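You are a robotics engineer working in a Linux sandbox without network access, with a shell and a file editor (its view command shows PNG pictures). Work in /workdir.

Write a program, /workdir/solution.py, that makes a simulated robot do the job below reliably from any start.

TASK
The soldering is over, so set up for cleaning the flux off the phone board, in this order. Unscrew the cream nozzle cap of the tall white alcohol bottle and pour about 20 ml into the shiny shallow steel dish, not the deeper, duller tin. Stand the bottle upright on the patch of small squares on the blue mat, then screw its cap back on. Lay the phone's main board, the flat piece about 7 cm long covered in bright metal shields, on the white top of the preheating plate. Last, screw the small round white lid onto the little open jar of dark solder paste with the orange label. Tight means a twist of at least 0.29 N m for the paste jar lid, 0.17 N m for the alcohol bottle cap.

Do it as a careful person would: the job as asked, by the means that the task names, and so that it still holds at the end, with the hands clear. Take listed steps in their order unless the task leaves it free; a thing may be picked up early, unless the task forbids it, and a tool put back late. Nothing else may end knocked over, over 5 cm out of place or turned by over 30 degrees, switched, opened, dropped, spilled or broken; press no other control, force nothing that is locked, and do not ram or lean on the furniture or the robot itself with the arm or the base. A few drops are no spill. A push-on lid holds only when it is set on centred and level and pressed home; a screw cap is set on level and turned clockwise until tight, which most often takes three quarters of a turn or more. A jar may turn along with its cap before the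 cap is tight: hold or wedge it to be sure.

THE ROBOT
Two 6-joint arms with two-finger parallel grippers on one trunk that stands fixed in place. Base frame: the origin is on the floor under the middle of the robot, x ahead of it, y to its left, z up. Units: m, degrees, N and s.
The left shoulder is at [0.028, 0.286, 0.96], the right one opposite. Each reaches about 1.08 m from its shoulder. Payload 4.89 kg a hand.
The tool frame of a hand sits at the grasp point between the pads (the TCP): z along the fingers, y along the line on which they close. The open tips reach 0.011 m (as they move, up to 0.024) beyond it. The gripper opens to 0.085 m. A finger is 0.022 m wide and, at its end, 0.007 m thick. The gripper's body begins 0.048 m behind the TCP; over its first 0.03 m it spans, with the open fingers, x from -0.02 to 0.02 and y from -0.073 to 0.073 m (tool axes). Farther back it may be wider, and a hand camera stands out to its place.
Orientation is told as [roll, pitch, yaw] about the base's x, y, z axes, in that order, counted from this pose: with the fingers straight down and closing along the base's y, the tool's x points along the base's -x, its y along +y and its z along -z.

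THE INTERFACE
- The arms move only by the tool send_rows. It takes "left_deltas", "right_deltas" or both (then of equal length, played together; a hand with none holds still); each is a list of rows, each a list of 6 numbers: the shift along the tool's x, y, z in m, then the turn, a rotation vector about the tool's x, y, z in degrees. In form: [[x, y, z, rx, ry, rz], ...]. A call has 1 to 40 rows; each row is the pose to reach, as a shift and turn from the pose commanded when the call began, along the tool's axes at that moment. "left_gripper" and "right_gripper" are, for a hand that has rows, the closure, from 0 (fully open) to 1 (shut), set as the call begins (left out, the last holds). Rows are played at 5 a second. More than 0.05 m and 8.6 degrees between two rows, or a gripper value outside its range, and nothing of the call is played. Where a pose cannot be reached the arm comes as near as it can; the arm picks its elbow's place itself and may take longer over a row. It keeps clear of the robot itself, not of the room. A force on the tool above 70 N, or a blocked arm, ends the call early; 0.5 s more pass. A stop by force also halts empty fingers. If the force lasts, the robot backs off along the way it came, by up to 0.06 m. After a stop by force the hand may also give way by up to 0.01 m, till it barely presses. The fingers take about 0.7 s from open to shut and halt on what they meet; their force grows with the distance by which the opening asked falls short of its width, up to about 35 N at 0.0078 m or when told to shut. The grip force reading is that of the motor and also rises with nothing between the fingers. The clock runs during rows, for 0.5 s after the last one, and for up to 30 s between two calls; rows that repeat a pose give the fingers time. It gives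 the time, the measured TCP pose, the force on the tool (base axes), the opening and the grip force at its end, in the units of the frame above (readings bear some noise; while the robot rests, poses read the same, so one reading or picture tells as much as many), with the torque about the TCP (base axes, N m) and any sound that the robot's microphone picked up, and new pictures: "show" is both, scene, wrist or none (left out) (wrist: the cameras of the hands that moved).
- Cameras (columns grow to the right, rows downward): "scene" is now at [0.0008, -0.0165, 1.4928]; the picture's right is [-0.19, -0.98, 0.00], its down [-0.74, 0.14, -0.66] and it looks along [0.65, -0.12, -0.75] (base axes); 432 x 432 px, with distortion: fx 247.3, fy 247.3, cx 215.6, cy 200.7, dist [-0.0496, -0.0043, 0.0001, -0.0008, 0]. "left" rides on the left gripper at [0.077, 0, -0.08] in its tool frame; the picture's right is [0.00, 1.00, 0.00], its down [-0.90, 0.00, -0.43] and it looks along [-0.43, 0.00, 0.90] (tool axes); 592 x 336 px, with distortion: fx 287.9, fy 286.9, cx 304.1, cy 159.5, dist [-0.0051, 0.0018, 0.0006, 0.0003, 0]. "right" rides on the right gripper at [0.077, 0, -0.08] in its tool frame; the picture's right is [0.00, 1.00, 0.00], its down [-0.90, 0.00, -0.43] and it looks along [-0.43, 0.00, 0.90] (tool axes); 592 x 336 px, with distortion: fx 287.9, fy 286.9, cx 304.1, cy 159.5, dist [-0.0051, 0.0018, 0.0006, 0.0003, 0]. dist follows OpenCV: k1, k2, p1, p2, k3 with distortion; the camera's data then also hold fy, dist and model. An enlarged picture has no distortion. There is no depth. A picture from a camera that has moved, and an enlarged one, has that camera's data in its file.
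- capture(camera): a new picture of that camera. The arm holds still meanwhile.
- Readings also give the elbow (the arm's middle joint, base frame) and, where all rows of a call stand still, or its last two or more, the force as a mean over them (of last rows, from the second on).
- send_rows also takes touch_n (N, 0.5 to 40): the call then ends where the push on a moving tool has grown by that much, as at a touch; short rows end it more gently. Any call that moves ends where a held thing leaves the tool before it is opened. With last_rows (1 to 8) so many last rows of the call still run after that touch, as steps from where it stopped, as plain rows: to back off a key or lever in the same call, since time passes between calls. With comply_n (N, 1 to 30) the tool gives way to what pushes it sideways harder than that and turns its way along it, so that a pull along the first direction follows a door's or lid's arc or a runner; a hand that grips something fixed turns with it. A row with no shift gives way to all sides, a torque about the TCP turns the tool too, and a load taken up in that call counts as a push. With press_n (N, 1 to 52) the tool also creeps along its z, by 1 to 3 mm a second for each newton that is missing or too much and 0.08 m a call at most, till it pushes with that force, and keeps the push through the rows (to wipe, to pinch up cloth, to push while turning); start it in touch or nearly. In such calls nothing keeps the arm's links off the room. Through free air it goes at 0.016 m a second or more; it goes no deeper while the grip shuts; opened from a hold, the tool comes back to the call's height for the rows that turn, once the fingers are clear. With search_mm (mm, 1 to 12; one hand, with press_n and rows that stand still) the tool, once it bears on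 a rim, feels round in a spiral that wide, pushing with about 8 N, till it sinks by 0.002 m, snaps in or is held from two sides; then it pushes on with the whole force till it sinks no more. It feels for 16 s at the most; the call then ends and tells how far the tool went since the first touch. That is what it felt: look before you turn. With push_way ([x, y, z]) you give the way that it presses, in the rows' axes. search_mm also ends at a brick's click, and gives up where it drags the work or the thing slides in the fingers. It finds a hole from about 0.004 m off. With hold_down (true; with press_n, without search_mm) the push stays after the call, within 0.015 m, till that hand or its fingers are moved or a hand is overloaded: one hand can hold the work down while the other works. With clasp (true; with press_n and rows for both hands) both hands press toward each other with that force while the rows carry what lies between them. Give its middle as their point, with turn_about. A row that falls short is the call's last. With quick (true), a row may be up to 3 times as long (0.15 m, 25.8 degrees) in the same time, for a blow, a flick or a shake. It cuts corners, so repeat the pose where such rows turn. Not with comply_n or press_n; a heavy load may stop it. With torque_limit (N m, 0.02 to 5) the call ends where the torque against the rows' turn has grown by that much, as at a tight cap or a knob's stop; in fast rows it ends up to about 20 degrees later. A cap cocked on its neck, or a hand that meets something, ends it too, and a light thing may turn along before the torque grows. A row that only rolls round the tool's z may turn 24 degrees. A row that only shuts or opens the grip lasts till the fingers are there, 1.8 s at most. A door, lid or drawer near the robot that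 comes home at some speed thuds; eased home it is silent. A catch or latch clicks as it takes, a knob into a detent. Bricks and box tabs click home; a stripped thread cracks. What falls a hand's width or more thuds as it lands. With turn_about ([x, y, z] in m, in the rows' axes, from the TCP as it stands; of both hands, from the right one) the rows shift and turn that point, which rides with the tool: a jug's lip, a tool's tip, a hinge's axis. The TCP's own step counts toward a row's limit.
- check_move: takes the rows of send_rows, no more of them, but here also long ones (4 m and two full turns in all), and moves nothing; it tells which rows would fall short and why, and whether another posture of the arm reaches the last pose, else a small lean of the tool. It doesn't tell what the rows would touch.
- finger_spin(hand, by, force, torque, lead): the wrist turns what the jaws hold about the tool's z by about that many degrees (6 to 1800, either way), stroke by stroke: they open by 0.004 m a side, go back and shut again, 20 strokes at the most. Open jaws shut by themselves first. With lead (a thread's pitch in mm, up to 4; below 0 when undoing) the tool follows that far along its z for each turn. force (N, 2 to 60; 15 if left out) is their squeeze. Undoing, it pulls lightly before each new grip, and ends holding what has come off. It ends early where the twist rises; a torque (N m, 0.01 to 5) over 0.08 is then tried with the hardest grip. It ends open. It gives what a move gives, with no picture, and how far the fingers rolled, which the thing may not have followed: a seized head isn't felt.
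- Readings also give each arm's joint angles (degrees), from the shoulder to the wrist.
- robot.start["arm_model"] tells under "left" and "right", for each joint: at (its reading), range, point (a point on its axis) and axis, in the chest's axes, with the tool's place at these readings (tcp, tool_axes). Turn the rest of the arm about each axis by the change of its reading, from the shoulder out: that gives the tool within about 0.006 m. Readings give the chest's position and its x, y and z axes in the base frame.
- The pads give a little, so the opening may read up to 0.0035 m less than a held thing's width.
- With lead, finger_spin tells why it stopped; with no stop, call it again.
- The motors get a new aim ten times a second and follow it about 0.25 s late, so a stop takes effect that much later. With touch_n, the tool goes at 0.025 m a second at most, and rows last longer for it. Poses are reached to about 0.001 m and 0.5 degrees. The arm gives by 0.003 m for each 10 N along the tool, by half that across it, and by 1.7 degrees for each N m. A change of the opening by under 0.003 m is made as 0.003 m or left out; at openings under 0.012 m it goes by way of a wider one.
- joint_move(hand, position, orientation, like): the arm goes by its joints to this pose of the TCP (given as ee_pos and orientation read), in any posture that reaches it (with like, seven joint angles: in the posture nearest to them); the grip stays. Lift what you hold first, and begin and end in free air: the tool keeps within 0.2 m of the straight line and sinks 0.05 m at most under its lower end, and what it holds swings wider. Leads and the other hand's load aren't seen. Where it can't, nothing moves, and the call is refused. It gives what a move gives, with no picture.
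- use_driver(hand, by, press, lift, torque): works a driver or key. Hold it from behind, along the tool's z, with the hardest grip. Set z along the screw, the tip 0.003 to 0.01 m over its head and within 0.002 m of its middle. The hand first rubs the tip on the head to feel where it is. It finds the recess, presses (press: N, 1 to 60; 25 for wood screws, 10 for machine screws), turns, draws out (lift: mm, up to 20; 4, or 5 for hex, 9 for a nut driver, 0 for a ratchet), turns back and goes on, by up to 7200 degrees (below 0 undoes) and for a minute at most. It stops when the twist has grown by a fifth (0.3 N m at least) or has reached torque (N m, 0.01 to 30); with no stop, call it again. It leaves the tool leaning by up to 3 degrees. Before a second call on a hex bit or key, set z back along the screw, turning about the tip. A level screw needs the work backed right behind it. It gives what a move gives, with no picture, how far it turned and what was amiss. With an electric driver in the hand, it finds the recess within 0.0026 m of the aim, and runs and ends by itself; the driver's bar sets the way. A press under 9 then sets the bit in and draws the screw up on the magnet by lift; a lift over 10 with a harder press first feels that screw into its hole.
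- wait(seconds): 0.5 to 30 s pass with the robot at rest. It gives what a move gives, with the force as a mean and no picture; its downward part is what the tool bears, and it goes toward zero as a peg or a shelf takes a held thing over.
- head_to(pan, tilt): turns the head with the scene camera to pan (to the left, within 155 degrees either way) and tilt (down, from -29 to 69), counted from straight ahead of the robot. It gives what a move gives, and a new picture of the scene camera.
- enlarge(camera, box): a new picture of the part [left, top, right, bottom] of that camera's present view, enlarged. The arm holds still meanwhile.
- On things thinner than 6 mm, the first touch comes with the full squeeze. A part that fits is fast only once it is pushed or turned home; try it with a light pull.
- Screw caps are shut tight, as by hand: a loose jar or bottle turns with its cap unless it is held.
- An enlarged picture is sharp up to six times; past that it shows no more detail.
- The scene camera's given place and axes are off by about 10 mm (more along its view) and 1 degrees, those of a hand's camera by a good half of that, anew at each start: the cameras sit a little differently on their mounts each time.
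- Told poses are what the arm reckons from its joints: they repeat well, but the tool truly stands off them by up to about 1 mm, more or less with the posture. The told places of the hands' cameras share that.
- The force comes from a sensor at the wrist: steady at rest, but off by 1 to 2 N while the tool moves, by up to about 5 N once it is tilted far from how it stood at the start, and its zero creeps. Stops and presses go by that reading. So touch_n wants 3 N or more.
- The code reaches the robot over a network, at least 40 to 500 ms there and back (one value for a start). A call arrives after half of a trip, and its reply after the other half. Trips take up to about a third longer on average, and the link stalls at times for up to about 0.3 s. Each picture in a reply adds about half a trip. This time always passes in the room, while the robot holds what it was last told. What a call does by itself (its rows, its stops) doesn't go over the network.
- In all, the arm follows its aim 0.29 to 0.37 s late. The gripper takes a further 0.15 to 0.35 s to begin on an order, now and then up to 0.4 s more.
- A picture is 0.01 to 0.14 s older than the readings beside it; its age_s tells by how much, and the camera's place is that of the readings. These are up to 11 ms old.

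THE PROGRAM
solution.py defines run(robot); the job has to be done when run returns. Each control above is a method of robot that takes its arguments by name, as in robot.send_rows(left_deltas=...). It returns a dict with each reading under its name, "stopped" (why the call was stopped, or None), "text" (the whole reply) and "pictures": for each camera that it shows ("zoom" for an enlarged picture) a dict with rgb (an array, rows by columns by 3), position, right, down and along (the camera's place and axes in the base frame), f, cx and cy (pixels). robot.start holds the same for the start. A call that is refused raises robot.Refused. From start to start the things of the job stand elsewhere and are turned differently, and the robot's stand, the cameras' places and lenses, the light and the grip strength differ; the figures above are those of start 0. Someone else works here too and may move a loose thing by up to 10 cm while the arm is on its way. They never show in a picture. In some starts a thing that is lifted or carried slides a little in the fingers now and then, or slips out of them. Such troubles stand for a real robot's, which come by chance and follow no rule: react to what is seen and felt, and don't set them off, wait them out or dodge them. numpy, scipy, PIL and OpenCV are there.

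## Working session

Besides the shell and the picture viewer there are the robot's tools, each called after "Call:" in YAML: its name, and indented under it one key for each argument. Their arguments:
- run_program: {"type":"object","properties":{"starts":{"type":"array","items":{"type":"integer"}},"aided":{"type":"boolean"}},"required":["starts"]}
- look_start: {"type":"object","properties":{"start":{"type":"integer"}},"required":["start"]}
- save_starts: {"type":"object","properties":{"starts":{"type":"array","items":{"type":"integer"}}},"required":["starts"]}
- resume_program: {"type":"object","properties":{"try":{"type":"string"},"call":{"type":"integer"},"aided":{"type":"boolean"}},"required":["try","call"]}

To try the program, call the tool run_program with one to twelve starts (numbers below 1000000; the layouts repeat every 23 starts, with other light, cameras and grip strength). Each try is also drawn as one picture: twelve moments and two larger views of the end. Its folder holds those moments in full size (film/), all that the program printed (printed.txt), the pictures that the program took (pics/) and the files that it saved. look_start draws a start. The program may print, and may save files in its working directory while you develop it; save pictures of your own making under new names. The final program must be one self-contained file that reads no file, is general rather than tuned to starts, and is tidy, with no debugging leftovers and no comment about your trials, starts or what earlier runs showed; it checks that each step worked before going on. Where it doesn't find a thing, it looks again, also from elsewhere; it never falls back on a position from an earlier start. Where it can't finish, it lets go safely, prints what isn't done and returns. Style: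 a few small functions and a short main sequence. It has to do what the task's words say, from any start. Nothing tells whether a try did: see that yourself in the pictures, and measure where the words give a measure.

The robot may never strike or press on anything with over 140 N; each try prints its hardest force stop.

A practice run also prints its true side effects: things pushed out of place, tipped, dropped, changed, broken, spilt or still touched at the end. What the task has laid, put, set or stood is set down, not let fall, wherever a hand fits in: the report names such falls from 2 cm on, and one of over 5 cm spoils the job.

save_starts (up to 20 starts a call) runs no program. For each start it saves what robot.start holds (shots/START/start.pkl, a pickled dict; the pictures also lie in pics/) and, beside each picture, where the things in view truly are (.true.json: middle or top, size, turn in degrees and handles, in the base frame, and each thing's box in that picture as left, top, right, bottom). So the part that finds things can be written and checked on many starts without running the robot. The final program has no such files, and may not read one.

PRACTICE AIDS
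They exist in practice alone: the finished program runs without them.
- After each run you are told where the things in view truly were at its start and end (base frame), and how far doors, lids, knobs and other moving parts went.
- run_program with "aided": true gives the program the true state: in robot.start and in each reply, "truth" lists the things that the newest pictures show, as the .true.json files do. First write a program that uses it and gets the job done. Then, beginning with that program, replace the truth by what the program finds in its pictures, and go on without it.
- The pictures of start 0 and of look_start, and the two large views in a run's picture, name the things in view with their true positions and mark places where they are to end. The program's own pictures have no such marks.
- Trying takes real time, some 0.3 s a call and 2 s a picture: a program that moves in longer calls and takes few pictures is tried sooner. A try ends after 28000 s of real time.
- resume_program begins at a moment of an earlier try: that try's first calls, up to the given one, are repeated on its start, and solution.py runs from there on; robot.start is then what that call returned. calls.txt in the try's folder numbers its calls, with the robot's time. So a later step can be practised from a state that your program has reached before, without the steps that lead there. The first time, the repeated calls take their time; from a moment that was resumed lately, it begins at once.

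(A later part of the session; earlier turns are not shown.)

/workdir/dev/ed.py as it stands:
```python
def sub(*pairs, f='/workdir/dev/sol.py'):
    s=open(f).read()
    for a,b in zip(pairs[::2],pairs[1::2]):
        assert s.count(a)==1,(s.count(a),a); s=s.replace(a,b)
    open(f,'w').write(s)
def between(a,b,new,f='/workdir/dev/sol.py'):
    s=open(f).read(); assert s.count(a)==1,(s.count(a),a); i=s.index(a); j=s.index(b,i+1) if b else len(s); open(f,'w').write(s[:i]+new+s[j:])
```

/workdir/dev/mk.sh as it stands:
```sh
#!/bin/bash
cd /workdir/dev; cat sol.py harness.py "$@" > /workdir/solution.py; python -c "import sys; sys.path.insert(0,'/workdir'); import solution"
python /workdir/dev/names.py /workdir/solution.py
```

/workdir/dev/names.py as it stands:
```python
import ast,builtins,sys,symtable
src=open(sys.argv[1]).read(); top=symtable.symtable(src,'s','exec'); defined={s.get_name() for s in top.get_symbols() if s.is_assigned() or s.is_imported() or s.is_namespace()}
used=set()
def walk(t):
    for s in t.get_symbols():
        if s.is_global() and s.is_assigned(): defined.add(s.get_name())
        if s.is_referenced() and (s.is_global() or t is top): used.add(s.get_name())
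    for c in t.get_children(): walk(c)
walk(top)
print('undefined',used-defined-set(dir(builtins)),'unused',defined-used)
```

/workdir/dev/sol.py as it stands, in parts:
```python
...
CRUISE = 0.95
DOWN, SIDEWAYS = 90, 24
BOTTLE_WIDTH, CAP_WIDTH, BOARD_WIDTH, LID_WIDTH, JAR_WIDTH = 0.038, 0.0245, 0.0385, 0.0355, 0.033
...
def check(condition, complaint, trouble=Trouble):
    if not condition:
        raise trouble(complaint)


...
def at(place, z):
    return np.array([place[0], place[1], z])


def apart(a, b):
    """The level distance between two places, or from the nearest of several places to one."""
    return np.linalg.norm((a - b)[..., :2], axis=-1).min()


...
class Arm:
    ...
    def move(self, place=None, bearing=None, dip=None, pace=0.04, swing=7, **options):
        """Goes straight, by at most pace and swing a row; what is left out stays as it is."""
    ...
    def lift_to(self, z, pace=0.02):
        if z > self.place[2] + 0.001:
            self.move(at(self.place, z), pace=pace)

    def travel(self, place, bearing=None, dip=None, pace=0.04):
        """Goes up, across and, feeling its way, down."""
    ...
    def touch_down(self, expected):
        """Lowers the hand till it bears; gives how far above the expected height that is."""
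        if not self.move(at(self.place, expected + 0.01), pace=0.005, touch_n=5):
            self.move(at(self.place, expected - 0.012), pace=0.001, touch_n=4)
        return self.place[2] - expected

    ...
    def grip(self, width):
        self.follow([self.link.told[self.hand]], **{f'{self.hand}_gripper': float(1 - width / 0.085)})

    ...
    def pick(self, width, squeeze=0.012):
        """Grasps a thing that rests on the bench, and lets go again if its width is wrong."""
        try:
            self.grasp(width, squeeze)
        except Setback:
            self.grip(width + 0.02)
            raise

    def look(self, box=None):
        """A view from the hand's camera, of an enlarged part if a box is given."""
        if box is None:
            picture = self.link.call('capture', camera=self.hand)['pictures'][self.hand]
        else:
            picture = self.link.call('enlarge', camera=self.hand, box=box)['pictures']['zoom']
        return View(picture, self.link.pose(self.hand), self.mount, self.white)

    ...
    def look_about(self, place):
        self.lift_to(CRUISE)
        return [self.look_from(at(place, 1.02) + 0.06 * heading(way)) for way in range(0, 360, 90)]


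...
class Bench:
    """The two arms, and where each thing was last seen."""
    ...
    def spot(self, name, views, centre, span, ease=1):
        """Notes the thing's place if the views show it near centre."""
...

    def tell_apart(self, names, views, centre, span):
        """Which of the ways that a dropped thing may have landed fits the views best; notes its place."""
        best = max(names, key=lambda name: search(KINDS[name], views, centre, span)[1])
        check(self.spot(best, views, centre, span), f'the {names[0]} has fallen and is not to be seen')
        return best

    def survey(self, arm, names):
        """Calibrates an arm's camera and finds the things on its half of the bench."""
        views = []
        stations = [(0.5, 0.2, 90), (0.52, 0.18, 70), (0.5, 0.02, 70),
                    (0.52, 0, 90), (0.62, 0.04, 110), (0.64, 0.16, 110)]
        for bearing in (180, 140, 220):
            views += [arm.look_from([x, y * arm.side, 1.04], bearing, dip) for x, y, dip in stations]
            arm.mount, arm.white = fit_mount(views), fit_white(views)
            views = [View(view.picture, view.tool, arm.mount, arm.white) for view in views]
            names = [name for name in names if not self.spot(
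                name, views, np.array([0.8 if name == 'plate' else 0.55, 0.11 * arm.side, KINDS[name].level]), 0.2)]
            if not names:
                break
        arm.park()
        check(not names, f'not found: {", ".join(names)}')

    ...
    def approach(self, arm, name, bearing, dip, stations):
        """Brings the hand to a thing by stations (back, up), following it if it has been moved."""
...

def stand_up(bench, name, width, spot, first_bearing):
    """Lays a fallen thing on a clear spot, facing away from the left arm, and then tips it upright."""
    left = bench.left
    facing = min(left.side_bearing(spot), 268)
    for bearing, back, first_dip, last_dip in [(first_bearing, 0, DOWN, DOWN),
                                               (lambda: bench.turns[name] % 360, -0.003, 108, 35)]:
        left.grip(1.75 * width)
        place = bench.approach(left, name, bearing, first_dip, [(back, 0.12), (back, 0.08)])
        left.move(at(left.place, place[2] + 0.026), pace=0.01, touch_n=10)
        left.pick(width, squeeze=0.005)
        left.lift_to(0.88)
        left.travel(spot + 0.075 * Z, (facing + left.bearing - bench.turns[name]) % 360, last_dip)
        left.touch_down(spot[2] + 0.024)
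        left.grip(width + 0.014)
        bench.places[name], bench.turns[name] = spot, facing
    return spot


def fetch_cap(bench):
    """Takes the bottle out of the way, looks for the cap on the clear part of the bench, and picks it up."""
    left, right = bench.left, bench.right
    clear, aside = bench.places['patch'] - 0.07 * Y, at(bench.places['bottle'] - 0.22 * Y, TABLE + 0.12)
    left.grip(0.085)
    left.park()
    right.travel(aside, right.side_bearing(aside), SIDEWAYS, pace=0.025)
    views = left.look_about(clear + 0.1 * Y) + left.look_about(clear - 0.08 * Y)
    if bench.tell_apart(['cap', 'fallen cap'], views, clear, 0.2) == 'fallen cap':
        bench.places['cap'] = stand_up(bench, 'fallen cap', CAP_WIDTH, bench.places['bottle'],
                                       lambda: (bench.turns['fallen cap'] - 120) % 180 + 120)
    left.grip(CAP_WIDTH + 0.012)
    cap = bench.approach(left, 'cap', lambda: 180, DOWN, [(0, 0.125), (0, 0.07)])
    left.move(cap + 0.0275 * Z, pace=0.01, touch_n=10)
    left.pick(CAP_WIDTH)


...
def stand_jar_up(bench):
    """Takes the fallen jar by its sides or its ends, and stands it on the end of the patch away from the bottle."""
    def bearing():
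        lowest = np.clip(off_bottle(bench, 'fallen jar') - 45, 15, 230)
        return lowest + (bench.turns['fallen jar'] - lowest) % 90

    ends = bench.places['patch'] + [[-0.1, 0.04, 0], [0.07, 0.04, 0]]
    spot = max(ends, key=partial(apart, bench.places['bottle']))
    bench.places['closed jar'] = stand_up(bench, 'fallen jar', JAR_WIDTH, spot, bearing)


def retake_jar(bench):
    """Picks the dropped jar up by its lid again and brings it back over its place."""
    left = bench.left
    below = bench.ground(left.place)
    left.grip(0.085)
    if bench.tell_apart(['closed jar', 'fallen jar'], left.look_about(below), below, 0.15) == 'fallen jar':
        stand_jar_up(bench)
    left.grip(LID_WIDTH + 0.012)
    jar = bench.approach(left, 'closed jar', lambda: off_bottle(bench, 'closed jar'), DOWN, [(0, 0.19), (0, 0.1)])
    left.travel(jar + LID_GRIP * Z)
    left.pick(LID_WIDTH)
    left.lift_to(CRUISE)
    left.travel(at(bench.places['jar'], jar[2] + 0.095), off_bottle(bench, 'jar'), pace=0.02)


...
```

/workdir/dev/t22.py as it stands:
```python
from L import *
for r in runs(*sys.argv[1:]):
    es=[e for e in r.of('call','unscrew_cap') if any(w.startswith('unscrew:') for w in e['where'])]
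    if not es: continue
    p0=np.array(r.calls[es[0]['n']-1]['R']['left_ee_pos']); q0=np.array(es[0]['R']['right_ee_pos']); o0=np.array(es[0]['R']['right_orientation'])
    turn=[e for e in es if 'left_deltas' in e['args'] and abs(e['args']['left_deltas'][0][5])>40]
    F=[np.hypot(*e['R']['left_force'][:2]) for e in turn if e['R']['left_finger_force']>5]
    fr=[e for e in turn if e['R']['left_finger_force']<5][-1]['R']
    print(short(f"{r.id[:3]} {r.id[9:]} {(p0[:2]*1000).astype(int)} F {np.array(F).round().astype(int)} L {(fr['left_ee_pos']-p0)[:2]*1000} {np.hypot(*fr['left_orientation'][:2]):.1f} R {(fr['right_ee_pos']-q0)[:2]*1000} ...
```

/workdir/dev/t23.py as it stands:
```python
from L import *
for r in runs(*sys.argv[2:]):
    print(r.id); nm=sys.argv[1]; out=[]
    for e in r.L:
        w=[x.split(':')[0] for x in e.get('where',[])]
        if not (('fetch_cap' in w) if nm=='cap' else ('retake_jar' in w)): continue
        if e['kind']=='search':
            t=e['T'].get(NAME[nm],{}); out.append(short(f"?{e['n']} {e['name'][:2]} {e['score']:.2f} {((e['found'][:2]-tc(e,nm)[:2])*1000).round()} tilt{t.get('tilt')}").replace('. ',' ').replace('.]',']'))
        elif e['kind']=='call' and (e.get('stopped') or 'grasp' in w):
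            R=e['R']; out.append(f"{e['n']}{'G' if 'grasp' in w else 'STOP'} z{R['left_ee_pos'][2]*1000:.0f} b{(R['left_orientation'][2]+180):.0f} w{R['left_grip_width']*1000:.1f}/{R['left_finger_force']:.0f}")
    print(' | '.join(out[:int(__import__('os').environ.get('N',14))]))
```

```bash
cd /workdir/dev; cat > e5.py <<'E'
from ed import *
between('    def tell_apart(','    def survey(','')
between('def stand_up(','def fetch_cap(','''def stand_up(bench, name, width, spot, first_bearing, lean):
    """Lays a fallen thing on a clear spot, facing away from the left arm, and then tips it upright."""
    left, facing = bench.left, 255
    for bearing, ahead, first_dip, last_dip in [(first_bearing, 0, DOWN, DOWN),
                                                (lambda: bench.turns[name] % 360, 0.0002 * lean, DOWN + lean, 35)]:
        left.grip(1.75 * width)
        place = bench.approach(left, name, bearing, first_dip, [(-ahead, 0.12), (-ahead, 0.08)])
        left.move(at(left.place, place[2] + 0.026), pace=0.01, touch_n=10)
        left.pick(width, squeeze=0.005)
        left.lift_to(0.88)
        left.travel(spot + 0.075 * Z, min((facing + left.bearing - bench.turns[name]) % 360, 325), last_dip)
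        left.touch_down(spot[2] + 0.024)
        left.grip(width + 0.014)
        bench.places[name], bench.turns[name] = spot, facing
    return spot


''')
sub('''    if bench.tell_apart(['cap', 'fallen cap'], views, clear, 0.2) == 'fallen cap':
''','''    if bench.spot('fallen cap', views, clear, 0.2, ease=1.28):
''','''% 180 + 120)
''','''% 180 + 120, lean=30)
    else:
        check(bench.spot('cap', views, clear, 0.2), 'the cap has fallen and is not to be seen')
''','JAR_WIDTH, spot, bearing)','JAR_WIDTH, spot, bearing, lean=18)',
'''    if bench.tell_apart(['closed jar', 'fallen jar'], left.look_about(below), below, 0.15) == 'fallen jar':
        stand_jar_up(bench)
''','''    views = left.look_about(below)
    if bench.spot('fallen jar', views, below, 0.15):
        stand_jar_up(bench)
    else:
        check(bench.spot('closed jar', views, below, 0.15), 'the jar has fallen and is not to be seen')
''')
E
python e5.py; cat > x12.py <<'E'

def _run(robot):
    bench = Bench(robot); left = bench.left
    def show(tag):
        left.look([200, 150, 400, 300]); left.look(); r = left.link.readings
        print(tag, r['left_ee_pos'][2], r['left_force'][2], r['left_grip_width'], r['left_finger_force'], [(t['centre'][2], t.get('tilt')) for t in r['truth'] if 'jar' in t['name']])
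    show('start')
    for k in range(8):
        try: left.lift_to(left.place[2] + 0.008, pace=0.0081)
        except Setback: print('lost')
        show(k)
E
./mk.sh x12.py
```

```text
undefined set() unused set()
```

Call:
resume_program:
  try: "045_start156"
  call: 367
  aided: true

```text
start 156: the program ran to its end; ended at 624 s after 27 calls; force stops 0; side effects: none; picture: runs/046_start156/film.png
truly, at the start (base frame, m): alcohol bottle middle [0.405, -0.159, 0.803], turned -44.0 degrees; steel dipping dish middle [0.568, -0.058, 0.764], turned 68.0 degrees; mat screw grid top [0.499, 0.124, 0.753], turned -90.0 degrees; phone main board middle [0.476, -0.023, 0.751], turned 20.0 degrees; preheating plate top top [0.755, -0.11, 0.829], turned -90.0 degrees; solder paste jar middle [0.543, 0.184, 0.768], turned -131.0 degrees; paste jar lid middle [0.47, 0.19, 0.757], turned -90.0 degrees; phone battery middle [0.517, 0.27, 0.76], turned -91.0 degrees; marker pen middle [0.603, 0.222, 0.757], turned -1.0 degrees; opened phone middle [0.529, 0.268, 0.757], turned -91.0 degrees; plastic pry pick middle [0.445, 0.25, 0.753], turned -90.0 degrees; marker pen cap middle [0.603, 0.272, 0.757], turned -1.0 degrees; purple screwdriver middle [0.621, 0.253, 0.757], turned 2.0 degrees; tweezers arm middle [0.627, 0.261, 0.757], turned to -0.0 degrees (shut 0.0, open 3.0); tweezers middle [0.627, 0.268, 0.754], turned -177.0 degrees; vibration motor middle [0.581, 0.307, 0.754], turned -90.0 degrees
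truly, at the end (base frame, m): alcohol bottle middle [0.496, 0.1, 0.806], turned -59.0 degrees; steel dipping dish middle [0.568, -0.058, 0.764], turned 68.0 degrees; mat screw grid top [0.499, 0.124, 0.753], turned -90.0 degrees; phone main board middle [0.75, -0.11, 0.83], turned 91.0 degrees; preheating plate top top [0.755, -0.11, 0.829], turned -90.0 degrees; solder paste jar middle [0.543, 0.184, 0.768], turned 161.0 degrees; paste jar lid middle [0.543, 0.184, 0.784], turned 46.0 degrees; alcohol bottle cap middle [0.496, 0.1, 0.868], turned 13.0 degrees; marker pen middle [0.603, 0.222, 0.757], turned -1.0 degrees; opened phone middle [0.529, 0.268, 0.757], turned -91.0 degrees; phone battery middle [0.517, 0.27, 0.76], turned -91.0 degrees; purple screwdriver middle [0.621, 0.253, 0.757], turned 2.0 degrees; tweezers arm middle [0.627, 0.261, 0.757], turned to -0.0 degrees (shut 0.0, open 3.0); tweezers middle [0.627, 0.268, 0.754], turned -177.0 degrees; plastic pry pick middle [0.445, 0.25, 0.753], turned -90.0 degrees; iron stand middle [0.685, 0.215, 0.772], turned -90.0 degrees
truly, parts that move: tweezers arm turns from 0 (shut) to 3 (open) degrees: -0 at the start, -0 to -0 on the way, -0 at the end; plate temperature dial turns from 0 (shut) to 270 (open) degrees: 0 at the start, 0 to 0 on the way, 0 at the end; preheating plate switch turns from 0 (shut) to 44 (open) degrees: -0 at the start, -0 to -0 on the way, -0 at the end
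start 0.8017 4.8 0.0356 36.9 [(0.769, 0), (0.784, 1)]
0 0.8076 -0.8 0.0356 37.5 [(0.774, 0), (0.79, 0)]
1 0.8159 -0.8 0.0356 36.4 [(0.783, 0), (0.798, 0)]
2 0.824 -0.5 0.0281 2.4 [(0.768, 0), (0.784, 0)]
lost
3 0.8239 -0.6 0.0238 0.1 [(0.768, 0), (0.784, 0)]
4 0.8323 -0.8 0.0238 0.0 [(0.768, 0), (0.784, 0)]
5 0.8402 -0.3 0.0238 0.0 [(0.768, 0), (0.784, 0)]
6 0.8484 -0.7 0.0238 0.1 [(0.768, 0), (0.784, 0)]
7 0.8558 -0.4 0.0238 0.1 [(0.768, 0), (0.784, 0)]
```

```bash
cd /workdir/dev; python - <<'E'
from ed import *
sub('left.lift_to(0.88)','left.lift_to(0.93)',
'''    left.pick(LID_WIDTH)
    left.lift_to(CRUISE)
''','''    left.pick(LID_WIDTH)
    if apart(jar, bench.places['jar']) > 0.04:
        left.lift_to(CRUISE)
''')
E
./mk.sh x11.py
```

```text
undefined set() unused set()
```

Call:
run_program:
  starts: [138,139,142,148,152,156,182,151]
  aided: true

```text
start 138: the program ran to its end; ended at 1218 s after 648 calls; force stops 0; side effects: none; picture: runs/047_start138/film.png
truly, at the start (base frame, m): alcohol bottle middle [0.468, -0.113, 0.803], turned 81.0 degrees; steel dipping dish middle [0.625, -0.109, 0.764], turned -157.0 degrees; mat screw grid top [0.549, 0.074, 0.753], turned -90.0 degrees; phone main board middle [0.57, -0.258, 0.751], turned -22.0 degrees; preheating plate top top [0.805, -0.16, 0.829], turned -90.0 degrees; solder paste jar middle [0.532, 0.082, 0.768], turned -82.0 degrees; scrap shield middle [0.655, -0.274, 0.755], turned 0.0 degrees; scrap tin middle [0.655, -0.26, 0.768], turned -90.0 degrees; scrap shield middle [0.643, -0.253, 0.755], turned -120.0 degrees; scrap shield middle [0.667, -0.253, 0.755], turned 120.0 degrees; preheating plate switch middle [0.717, -0.24, 0.775], turned to -0.0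 degrees (shut 0.0, open 44.0); plate temperature dial middle [0.72, -0.184, 0.779], turned to 0.0 degrees (shut 0.0, open 270.0); alcohol bottle cap middle [0.468, -0.113, 0.865], turned 81.0 degrees; phone battery middle [0.567, 0.22, 0.76], turned -91.0 degrees; paste jar lid middle [0.52, 0.14, 0.757], turned -90.0 degrees; opened phone middle [0.579, 0.218, 0.757], turned -91.0 degrees
truly, at the end (base frame, m): alcohol bottle middle [0.607, 0.055, 0.806], turned 84.0 degrees; steel dipping dish middle [0.625, -0.109, 0.764], turned -157.0 degrees; mat screw grid top [0.549, 0.074, 0.753], turned -90.0 degrees; phone main board middle [0.803, -0.16, 0.83], turned 91.0 degrees; preheating plate top top [0.805, -0.16, 0.829], turned -90.0 degrees; solder paste jar middle [0.531, 0.082, 0.768], turned 109.0 degrees; focus knob middle [0.611, 0.624, 0.965], turned to -0.2 degrees (shut -300.0, open 300.0); crumpled tissue middle [0.55, 0.39, 0.76]; toothbrush middle [0.475, 0.367, 0.758], turned 129.0 degrees; flux syringe middle [0.512, 0.278, 0.762], turned 118.0 degrees; charging board middle [0.577, 0.314, 0.754], turned -90.0 degrees; grey screwdriver middle [0.478, 0.293, 0.761], turned 125.0 degrees; flex cable middle [0.583, 0.289, 0.755], turned -90.0 degrees; board holder middle [0.51, 0.523, 0.769], turned -64.0 degrees; coin motor middle [0.616, 0.305, 0.754], turned -90.0 degrees; black screwdriver middle [0.594, 0.535, 0.768], turned -174.0 degrees
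truly, parts that move: preheating plate switch turns from 0 (shut) to 44 (open) degrees: -0 at the start, -0 to -0 on the way, -0 at the end; plate temperature dial turns from 0 (shut) to 270 (open) degrees: 0 at the start, 0 to 0 on the way, 0 at the end; focus knob turns from -300 (shut) to 300 (open) degrees: -0.2 at the start, -0.2 to -0.2 on the way, -0.2 at the end; tweezers arm turns from 0 (shut) to 3 (open) degrees: -0 at the start, -0 to -0 on the way, -0 at the end
Poured about 19 ml.
Tightened the cap to 0.30 N m.
toppled 448 [-100.   13.]; Tightened the lid to 0.42 N m.
toppled 575 [-120.   -8.]; The bench is set up.

start 139: the program ran to its end; ended at 1121 s after 560 calls; force stops 0; side effects: none; picture: runs/047_start139/film.png
truly, at the start (base frame, m): alcohol bottle middle [0.499, -0.096, 0.803], turned 145.0 degrees; steel dipping dish middle [0.618, -0.066, 0.764], turned 57.0 degrees; mat screw grid top [0.549, 0.124, 0.753], turned -90.0 degrees; phone main board middle [0.548, -0.175, 0.751], turned -141.0 degrees; preheating plate top top [0.805, -0.11, 0.829], turned -90.0 degrees; solder paste jar middle [0.427, 0.158, 0.769], turned 32.0 degrees; preheating plate switch middle [0.717, -0.19, 0.775], turned to -0.0 degrees (shut 0.0, open 44.0); marker pen cap middle [0.653, 0.272, 0.757], turned -1.0 degrees; vibration motor middle [0.631, 0.307, 0.754], turned -90.0 degrees; scrap tin middle [0.655, -0.21, 0.768], turned -90.0 degrees; purple screwdriver middle [0.671, 0.253, 0.757], turned 2.0 degrees; tweezers arm middle [0.677, 0.261, 0.757], turned to -0.0 degrees (shut 0.0, open 3.0); phone battery middle [0.567, 0.27, 0.76], turned -91.0 degrees; opened phone middle [0.579, 0.268, 0.757], turned -91.0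 degrees; tweezers middle [0.677, 0.268, 0.754], turned -177.0 degrees; proximity sensor middle [0.634, 0.337, 0.754], turned -90.0 degrees
truly, at the end (base frame, m): alcohol bottle middle [0.597, 0.107, 0.806], turned 157.0 degrees; steel dipping dish middle [0.618, -0.066, 0.764], turned 57.0 degrees; mat screw grid top [0.549, 0.124, 0.753], turned -90.0 degrees; phone main board middle [0.801, -0.11, 0.83], turned 90.0 degrees; preheating plate top top [0.805, -0.11, 0.829], turned -90.0 degrees; solder paste jar middle [0.428, 0.158, 0.769], turned -111.0 degrees; flux syringe middle [0.512, 0.328, 0.762], turned 118.0 degrees; crumpled tissue middle [0.55, 0.44, 0.76]; grey screwdriver middle [0.479, 0.343, 0.761], turned 125.0 degrees; toothbrush middle [0.475, 0.417, 0.758], turned 129.0 degrees; flux syringe cap middle [0.479, 0.31, 0.762], turned 118.0 degrees; charging board middle [0.577, 0.364, 0.754], turned -90.0 degrees; flex cable middle [0.583, 0.339, 0.755], turned -90.0 degrees; dark sim tray middle [0.602, 0.385, 0.756], turned -90.0 degrees; earpiece speaker middle [0.504, 0.298, 0.754], turned -89.0 degrees; rear camera middle [0.615, 0.375, 0.755], turned -90.0 degrees
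truly, parts that move: preheating plate switch turns from 0 (shut) to 44 (open) degrees: -0 at the start, -0 to -0 on the way, -0 at the end; tweezers arm turns from 0 (shut) to 3 (open) degrees: -0 at the start, -0 to -0 on the way, -0 at the end; plate temperature dial turns from 0 (shut) to 270 (open) degrees: 0 at the start, 0 to 0 on the way, 0 at the end; focus knob turns from -300 (shut) to 300 (open) degrees: -0.2 at the start, -0.2 to -0.2 on the way, -0.2 at the end
Poured about 19 ml.
Tightened the cap to 0.29 N m.
Tightened the lid to 0.46 N m.
toppled 487 [-119.   86.]; The bench is set up.

start 142: the program ran to its end; ended at 388 s after 223 calls; force stops 0; side effects: none; picture: runs/047_start142/film.png
truly, at the start (base frame, m): alcohol bottle middle [0.618, -0.045, 0.803], turned -49.0 degrees; steel dipping dish middle [0.518, -0.038, 0.764], turned -166.0 degrees; mat screw grid top [0.599, 0.124, 0.753], turned -90.0 degrees; phone main board middle [0.607, -0.112, 0.751], turned -17.0 degrees; preheating plate top top [0.855, -0.11, 0.829], turned -90.0 degrees; solder paste jar middle [0.662, 0.127, 0.768], turned 52.0 degrees; scrap tin middle [0.705, -0.21, 0.768], turned -90.0 degrees; scrap shield middle [0.705, -0.224, 0.755], turned 0.0 degrees; scrap shield middle [0.693, -0.203, 0.755], turned -120.0 degrees; paste jar lid middle [0.57, 0.19, 0.757], turned -90.0 degrees; scrap shield middle [0.717, -0.203, 0.755], turned 120.0 degrees; stencil case middle [0.512, 0.25, 0.754], turned -90.0 degrees; plastic pry pick middle [0.545, 0.25, 0.753], turned -90.0 degrees; preheating plate switch middle [0.767, -0.19, 0.775], turned to -0.0 degrees (shut 0.0, open 44.0); flux syringe cap middle [0.529, 0.31, 0.762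], turned 118.0 degrees; alcohol bottle cap middle [0.618, -0.045, 0.865], turned -49.0 degrees
truly, at the end (base frame, m): alcohol bottle middle [0.617, -0.046, 0.803], turned -51.0 degrees; steel dipping dish middle [0.525, -0.032, 0.764], turned -160.0 degrees; mat screw grid top [0.599, 0.124, 0.753], turned -90.0 degrees; phone main board middle [0.607, -0.112, 0.751], turned -17.0 degrees; preheating plate top top [0.855, -0.11, 0.829], turned -90.0 degrees; solder paste jar middle [0.662, 0.127, 0.768], turned 52.0 degrees; grey screwdriver middle [0.529, 0.343, 0.761], turned 125.0 degrees; toothbrush middle [0.525, 0.417, 0.758], turned 129.0 degrees; flux syringe middle [0.562, 0.328, 0.762], turned 118.0 degrees; crumpled tissue middle [0.6, 0.44, 0.76]; stencil case middle [0.512, 0.25, 0.754], turned -90.0 degrees; plastic pry pick middle [0.545, 0.25, 0.753], turned -90.0 degrees; phone battery middle [0.617, 0.27, 0.76], turned -91.0 degrees; opened phone middle [0.629, 0.268, 0.757], turned -91.0 degrees; focus knob middle [0.661, 0.674, 0.965], turned to -0.2 degrees (shut -300.0, open 300.0); board holder middle [0.56, 0.573, 0.769], turned -64.0 degrees
truly, parts that move: preheating plate switch turns from 0 (shut) to 44 (open) degrees: -0 at the start, -0 to -0 on the way, -0 at the end; plate temperature dial turns from 0 (shut) to 270 (open) degrees: 0 at the start, 0 to 0 on the way, 0 at the end; tweezers arm turns from 0 (shut) to 3 (open) degrees: -0 at the start, -0 to -0 on the way, -0 at the end; focus knob turns from -300 (shut) to 300 (open) degrees: -0.2 at the start, -0.2 to -0.2 on the way, -0.2 at the end
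Stopped: the left hand has no proper hold. Not done: pour, stand bottle, cap bottle, lay board, start lid, hold jar, tighten lid, stand jar
AT 212 ['persist:48', 'pour:745', 'regain:1110', 'regain:676', 'fetch_cap:666', 'pick:472', 'grasp:467', 'check_hold:462', 'check:40']

start 148: the program ran to its end; ended at 1037 s after 586 calls; force stops 0; side effects: none; picture: runs/047_start148/film.png
truly, at the start (base frame, m): alcohol bottle middle [0.38, -0.072, 0.803], turned 25.0 degrees; steel dipping dish middle [0.563, -0.102, 0.764], turned -120.0 degrees; mat screw grid top [0.499, 0.074, 0.753], turned -90.0 degrees; phone main board middle [0.514, -0.246, 0.751], turned -146.0 degrees; preheating plate top top [0.755, -0.16, 0.829], turned -90.0 degrees; solder paste jar middle [0.55, 0.094, 0.768], turned -33.0 degrees; preheating plate switch middle [0.667, -0.24, 0.775], turned to -0.0 degrees (shut 0.0, open 44.0); scrap tin middle [0.605, -0.26, 0.768], turned -90.0 degrees; scrap shield middle [0.605, -0.274, 0.755], turned 0.0 degrees; scrap shield middle [0.617, -0.253, 0.755], turned 120.0 degrees; plate temperature dial middle [0.67, -0.184, 0.779], turned to 0.0 degrees (shut 0.0, open 270.0); scrap shield middle [0.593, -0.253, 0.755], turned -120.0 degrees; preheating plate middle [0.754, -0.16, 0.789], turned -90.0 degrees; phone battery middle [0.517, 0.22, 0.76], turned -91.0 degrees; opened phone middle [0.529, 0.218, 0.757], turned -91.0 degrees; paste jar lid middle [0.47, 0.14, 0.757], turned -90.0 degrees
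truly, at the end (base frame, m): alcohol bottle middle [0.441, 0.056, 0.806], turned 14.0 degrees; steel dipping dish middle [0.563, -0.102, 0.764], turned -120.0 degrees; mat screw grid top [0.499, 0.074, 0.753], turned -90.0 degrees; phone main board middle [0.747, -0.162, 0.83], turned 91.0 degrees; preheating plate top top [0.755, -0.16, 0.829], turned -90.0 degrees; solder paste jar middle [0.55, 0.093, 0.768], turned 5.0 degrees; focus knob middle [0.561, 0.624, 0.965], turned to -0.2 degrees (shut -300.0, open 300.0); crumpled tissue middle [0.5, 0.39, 0.76]; toothbrush middle [0.425, 0.367, 0.758], turned 129.0 degrees; flex cable middle [0.533, 0.289, 0.755], turned -90.0 degrees; flux syringe middle [0.462, 0.278, 0.762], turned 118.0 degrees; steel pry card middle [0.596, 0.435, 0.753], turned -89.0 degrees; black screwdriver middle [0.544, 0.534, 0.768], turned -174.0 degrees; clear dust cap middle [0.631, 0.469, 0.771], turned -85.0 degrees; proximity sensor middle [0.584, 0.287, 0.754], turned -90.0 degrees; pry card sleeve middle [0.636, 0.431, 0.758], turned -90.0 degrees
truly, parts that move: preheating plate switch turns from 0 (shut) to 44 (open) degrees: -0 at the start, -0 to -0 on the way, -0 at the end; plate temperature dial turns from 0 (shut) to 270 (open) degrees: 0 at the start, 0 to 0 on the way, 0 at the end; focus knob turns from -300 (shut) to 300 (open) degrees: -0.2 at the start, -0.2 to -0.2 on the way, -0.2 at the end; tweezers arm turns from 0 (shut) to 3 (open) degrees: -0 at the start, -0 to -0 on the way, -0 at the end; iron temperature dial turns from 0 (shut) to 270 (open) degrees: 180 at the start, 180 to 180 on the way, 180 at the end
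Poured about 18 ml.
Tightened the cap to 0.31 N m.
Tightened the lid to 0.45 N m.
toppled 513 [118.  64.]; The bench is set up.

start 152: the program ran to its end; ended at 1154 s after 637 calls; force stops 0; side effects: none; picture: runs/047_start152/film.png
truly, at the start (base frame, m): alcohol bottle middle [0.382, -0.08, 0.803], turned 175.0 degrees; steel dipping dish middle [0.499, -0.215, 0.764], turned 19.0 degrees; mat screw grid top [0.499, 0.124, 0.753], turned -90.0 degrees; phone main board middle [0.491, -0.118, 0.751], turned -42.0 degrees; preheating plate top top [0.755, -0.11, 0.829], turned -90.0 degrees; solder paste jar middle [0.555, 0.186, 0.768], turned 95.0 degrees; scrap tin middle [0.605, -0.21, 0.768], turned -90.0 degrees; scrap shield middle [0.605, -0.224, 0.755], turned 0.0 degrees; preheating plate switch middle [0.667, -0.19, 0.775], turned to -0.0 degrees (shut 0.0, open 44.0); scrap shield middle [0.617, -0.203, 0.755], turned 120.0 degrees; scrap shield middle [0.593, -0.203, 0.755], turned -120.0 degrees; paste jar lid middle [0.47, 0.19, 0.757], turned -90.0 degrees; marker pen middle [0.603, 0.222, 0.757], turned -1.0 degrees; phone battery middle [0.517, 0.27, 0.76], turned -91.0 degrees; opened phone middle [0.529, 0.268, 0.757], turned -91.0 degrees; plate temperature dial middle [0.67, -0.134, 0.779], turned to 0.0 degrees (shut 0.0, open 270.0)
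truly, at the end (base frame, m): alcohol bottle middle [0.508, 0.104, 0.806], turned 167.0 degrees; steel dipping dish middle [0.499, -0.215, 0.764], turned 19.0 degrees; mat screw grid top [0.499, 0.124, 0.753], turned -90.0 degrees; phone main board middle [0.752, -0.112, 0.83], turned 90.0 degrees; preheating plate top top [0.755, -0.11, 0.829], turned -90.0 degrees; solder paste jar middle [0.555, 0.187, 0.768], turned -62.0 degrees; crumpled tissue middle [0.5, 0.44, 0.76]; flux syringe middle [0.462, 0.328, 0.762], turned 118.0 degrees; flex cable middle [0.533, 0.339, 0.755], turned -90.0 degrees; toothbrush middle [0.425, 0.417, 0.758], turned 129.0 degrees; flux syringe cap middle [0.429, 0.31, 0.762], turned 118.0 degrees; grey screwdriver middle [0.429, 0.343, 0.761], turned 125.0 degrees; phone battery middle [0.517, 0.27, 0.76], turned -91.0 degrees; earpiece speaker middle [0.454, 0.298, 0.754], turned -89.0 degrees; focus knob middle [0.561, 0.674, 0.965], turned to -0.2 degrees (shut -300.0, open 300.0); opened phone middle [0.529, 0.268, 0.757], turned -91.0 degrees
truly, parts that move: preheating plate switch turns from 0 (shut) to 44 (open) degrees: -0 at the start, -0 to -0 on the way, -0 at the end; plate temperature dial turns from 0 (shut) to 270 (open) degrees: 0 at the start, 0 to 0 on the way, 0 at the end; tweezers arm turns from 0 (shut) to 3 (open) degrees: -0 at the start, -0 to -0 on the way, -0 at the end; focus knob turns from -300 (shut) to 300 (open) degrees: -0.2 at the start, -0.2 to -0.2 on the way, -0.2 at the end
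Poured about 18 ml.
Tightened the cap to 0.29 N m.
toppled 440 [70. 64.]; Tightened the lid to 0.49 N m.
toppled 564 [-93.  38.]; The bench is set up.

start 156: the program ran to its end; ended at 1169 s after 649 calls; force stops 0; side effects: none; picture: runs/047_start156/film.png
truly, at the start (base frame, m): alcohol bottle middle [0.405, -0.159, 0.803], turned -44.0 degrees; steel dipping dish middle [0.568, -0.058, 0.764], turned 68.0 degrees; mat screw grid top [0.499, 0.124, 0.753], turned -90.0 degrees; phone main board middle [0.476, -0.023, 0.751], turned 20.0 degrees; preheating plate top top [0.755, -0.11, 0.829], turned -90.0 degrees; solder paste jar middle [0.543, 0.184, 0.768], turned -131.0 degrees; paste jar lid middle [0.47, 0.19, 0.757], turned -90.0 degrees; phone battery middle [0.517, 0.27, 0.76], turned -91.0 degrees; marker pen middle [0.603, 0.222, 0.757], turned -1.0 degrees; opened phone middle [0.529, 0.268, 0.757], turned -91.0 degrees; plastic pry pick middle [0.445, 0.25, 0.753], turned -90.0 degrees; marker pen cap middle [0.603, 0.272, 0.757], turned -1.0 degrees; purple screwdriver middle [0.621, 0.253, 0.757], turned 2.0 degrees; tweezers arm middle [0.627, 0.261, 0.757], turned to -0.0 degrees (shut 0.0, open 3.0); tweezers middle [0.627, 0.268, 0.754], turned -177.0 degrees; vibration motor middle [0.581, 0.307, 0.754], turned -90.0 degrees
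truly, at the end (base frame, m): alcohol bottle middle [0.496, 0.108, 0.806], turned -60.0 degrees; steel dipping dish middle [0.568, -0.058, 0.764], turned 68.0 degrees; mat screw grid top [0.499, 0.124, 0.753], turned -90.0 degrees; phone main board middle [0.75, -0.111, 0.83], turned 91.0 degrees; preheating plate top top [0.755, -0.11, 0.829], turned -90.0 degrees; solder paste jar middle [0.542, 0.184, 0.768], turned 64.0 degrees; crumpled tissue middle [0.5, 0.44, 0.76]; flux syringe middle [0.462, 0.328, 0.762], turned 118.0 degrees; flex cable middle [0.533, 0.339, 0.755], turned -90.0 degrees; toothbrush middle [0.425, 0.417, 0.758], turned 129.0 degrees; flux syringe cap middle [0.429, 0.31, 0.762], turned 118.0 degrees; phone battery middle [0.517, 0.27, 0.76], turned -91.0 degrees; grey screwdriver middle [0.429, 0.343, 0.761], turned 125.0 degrees; earpiece speaker middle [0.454, 0.298, 0.754], turned -89.0 degrees; focus knob middle [0.561, 0.674, 0.965], turned to -0.2 degrees (shut -300.0, open 300.0); opened phone middle [0.529, 0.268, 0.757], turned -91.0 degrees
truly, parts that move: tweezers arm turns from 0 (shut) to 3 (open) degrees: -0 at the start, -0 to -0 on the way, -0 at the end; plate temperature dial turns from 0 (shut) to 270 (open) degrees: 0 at the start, 0 to 0 on the way, 0 at the end; preheating plate switch turns from 0 (shut) to 44 (open) degrees: -0 at the start, -0 to -0 on the way, -0 at the end; focus knob turns from -300 (shut) to 300 (open) degrees: -0.2 at the start, -0.2 to -0.2 on the way, -0.2 at the end
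Poured about 19 ml.
Tightened the cap to 0.31 N m.
toppled 409 [16. 86.]; Tightened the lid to 0.46 N m.
toppled 531 [ 71. 110.]; The bench is set up.

start 182: the program ran to its end; ended at 1256 s after 637 calls; force stops 0; side effects: none; picture: runs/047_start182/film.png
truly, at the start (base frame, m): alcohol bottle middle [0.519, -0.133, 0.803], turned -39.0 degrees; steel dipping dish middle [0.68, 0.01, 0.764], turned -10.0 degrees; mat screw grid top [0.599, 0.174, 0.753], turned -90.0 degrees; phone main board middle [0.585, -0.137, 0.751], turned 166.0 degrees; preheating plate top top [0.855, -0.06, 0.829], turned -90.0 degrees; solder paste jar middle [0.654, 0.229, 0.768], turned -141.0 degrees; alcohol bottle cap middle [0.519, -0.133, 0.865], turned -39.0 degrees; phone battery middle [0.617, 0.32, 0.76], turned -91.0 degrees; opened phone middle [0.629, 0.318, 0.757], turned -91.0 degrees; flux syringe middle [0.562, 0.378, 0.762], turned 118.0 degrees; paste jar lid middle [0.57, 0.24, 0.757], turned -90.0 degrees; plastic pry pick middle [0.545, 0.3, 0.753], turned -90.0 degrees; earpiece speaker middle [0.554, 0.348, 0.754], turned -89.0 degrees; flux syringe cap middle [0.529, 0.36, 0.762], turned 118.0 degrees; marker pen cap middle [0.703, 0.322, 0.757], turned -1.0 degrees; flex cable middle [0.633, 0.389, 0.755], turned -90.0 degrees
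truly, at the end (base frame, m): alcohol bottle middle [0.597, 0.154, 0.806], turned -19.0 degrees; steel dipping dish middle [0.68, 0.01, 0.764], turned -10.0 degrees; mat screw grid top [0.599, 0.174, 0.753], turned -90.0 degrees; phone main board middle [0.851, -0.061, 0.83], turned 91.0 degrees; preheating plate top top [0.855, -0.06, 0.829], turned -90.0 degrees; solder paste jar middle [0.66, 0.232, 0.768], turned 92.0 degrees; grey screwdriver middle [0.529, 0.393, 0.761], turned 125.0 degrees; flux syringe cap middle [0.529, 0.36, 0.762], turned 118.0 degrees; flux syringe middle [0.562, 0.378, 0.762], turned 118.0 degrees; earpiece speaker middle [0.554, 0.348, 0.754], turned -89.0 degrees; toothbrush middle [0.525, 0.467, 0.758], turned 129.0 degrees; alcohol bottle cap middle [0.597, 0.154, 0.868], turned 108.0 degrees; stencil case middle [0.512, 0.3, 0.754], turned -90.0 degrees; plastic pry pick middle [0.545, 0.3, 0.753], turned -90.0 degrees; phone battery middle [0.617, 0.32, 0.76], turned -91.0 degrees; flex cable middle [0.633, 0.389, 0.755], turned -90.0 degrees
truly, parts that move: plate temperature dial turns from 0 (shut) to 270 (open) degrees: 0 at the start, 0 to 0 on the way, 0 at the end; preheating plate switch turns from 0 (shut) to 44 (open) degrees: -0 at the start, -0 to -0 on the way, -0 at the end; tweezers arm turns from 0 (shut) to 3 (open) degrees: -0 at the start, -0 to -0 on the way, -0 at the end
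Poured about 19 ml.
Tightened the cap to 0.29 N m.
toppled 414 [24. 60.]; Tightened the lid to 0.42 N m.
toppled 598 [120.  74.]; The bench is set up.

start 151: the program ran to its end; ended at 1163 s after 635 calls; force stops 0; side effects: none; picture: runs/047_start151/film.png
truly, at the start (base frame, m): alcohol bottle middle [0.527, -0.062, 0.803], turned -173.0 degrees; steel dipping dish middle [0.693, -0.05, 0.764], turned -1.0 degrees; mat screw grid top [0.599, 0.174, 0.753], turned -90.0 degrees; phone main board middle [0.53, 0.013, 0.751], turned -113.0 degrees; preheating plate top top [0.855, -0.06, 0.829], turned -90.0 degrees; solder paste jar middle [0.588, 0.149, 0.768], turned -17.0 degrees; alcohol bottle cap middle [0.527, -0.062, 0.865], turned -173.0 degrees; phone battery middle [0.617, 0.32, 0.76], turned -91.0 degrees; opened phone middle [0.629, 0.318, 0.757], turned -91.0 degrees; flux syringe middle [0.562, 0.378, 0.762], turned 118.0 degrees; flux syringe cap middle [0.529, 0.36, 0.762], turned 118.0 degrees; earpiece speaker middle [0.554, 0.348, 0.754], turned -89.0 degrees; plastic pry pick middle [0.545, 0.3, 0.753], turned -90.0 degrees; paste jar lid middle [0.57, 0.24, 0.757], turned -90.0 degrees; grey screwdriver middle [0.529, 0.393, 0.761], turned 125.0 degrees; flex cable middle [0.633, 0.389, 0.755], turned -90.0 degrees
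truly, at the end (base frame, m): alcohol bottle middle [0.655, 0.158, 0.806], turned -155.0 degrees; steel dipping dish middle [0.693, -0.05, 0.764], turned -1.0 degrees; mat screw grid top [0.599, 0.174, 0.753], turned -90.0 degrees; phone main board middle [0.845, -0.059, 0.83], turned 90.0 degrees; preheating plate top top [0.855, -0.06, 0.829], turned -90.0 degrees; solder paste jar middle [0.588, 0.148, 0.768], turned 174.0 degrees; grey screwdriver middle [0.529, 0.393, 0.761], turned 125.0 degrees; flux syringe middle [0.562, 0.378, 0.762], turned 118.0 degrees; earpiece speaker middle [0.554, 0.348, 0.754], turned -89.0 degrees; toothbrush middle [0.525, 0.467, 0.758], turned 129.0 degrees; stencil case middle [0.512, 0.3, 0.754], turned -90.0 degrees; plastic pry pick middle [0.545, 0.3, 0.753], turned -90.0 degrees; phone battery middle [0.617, 0.32, 0.76], turned -91.0 degrees; flex cable middle [0.633, 0.389, 0.755], turned -90.0 degrees; charging board middle [0.627, 0.414, 0.754], turned -90.0 degrees; opened phone middle [0.629, 0.318, 0.757], turned -91.0 degrees
truly, parts that move: plate temperature dial turns from 0 (shut) to 270 (open) degrees: 0 at the start, 0 to 0 on the way, 0 at the end; preheating plate switch turns from 0 (shut) to 44 (open) degrees: -0 at the start, -0 to -0 on the way, -0 at the end; tweezers arm turns from 0 (shut) to 3 (open) degrees: -0 at the start, -0 to -0 on the way, -0 at the end
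Poured about 19 ml.
Tightened the cap to 0.28 N m.
toppled 441 [-84. -29.]; Tightened the lid to 0.41 N m.
toppled 562 [-137.  -27.]; The bench is set up.
```

```bash
cd /workdir/dev; cp sol_039.py ../solution.py; python t22.py 047
```

```text
047 138 [465 -113] F [1 4 5 4] L [-0.1 -0.2] 0.1 R [0.7 0.2] 0.1
047 139 [498 -96] F [0 0 1 1] L [0.6 0.1] 0.3 R [0. -0.5] 0.0
047 142 [618 -45] F [0 4 4] L [0.1 0.2] 0.3 R [-0.7 -0.1] 0.2
047 148 [380 -72] F [1 3 2 1] L [0.4 0.1] 0.2 R [-0.5 0.3] 0.1
047 151 [525 -61] F [1 1 1 1] L [-0.1 0.4] 0.1 R [-0.3 -0.3] 0.2
047 152 [381 -79] F [0 3 1 1] L [0. -0.7] 0.1 R [-0.2 -0.2] 0.1
047 156 [406 -157] F [4 4 6 6] L [0. -0.3] 0.1 R [-1.1 -0.1] 0.0
047 182 [520 -133] F [3 4 5] L [0.5 0.4] 0.2 R [-0.2 -0.2] 0.2
```

```bash
cd /workdir/dev && python names.py sol.py; awk 'length>120' sol.py | wc -l; wc -l sol.py; N=30 python t23.py cap 047_start142 | head -100
```

```text
undefined set() unused {'run'}
0
1032 sol.py
047_start142
?116 fa 0.93 [9 9] tilt111 | ?120 fa 0.97 [8 7] tilt111 | ?122 fa 0.98 [8 7] tilt111 | 125G z778 b222 w24.4/12 | 126STOP z855 b222 w19.6/0 | ?156 fa 0.94 [10 8] tilt111 | ?160 fa 0.96 [9 6] tilt111 | ?162 fa 0.97 [9 6] tilt111 | 165G z779 b212 w24.4/15 | 167STOP z930 b237 w19.6/0 | ?197 fa 0.59 [-1 7] tilt0 | ?197 ca 0.77 [-0 1] tilt0 | ?201 ca 0.60 [-1 0] tilt0 | ?203 ca 0.50 [-0 0] tilt0 | 205STOP z798 b180 w36.6/0 | 207G z800 b180 w13.7/2
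```

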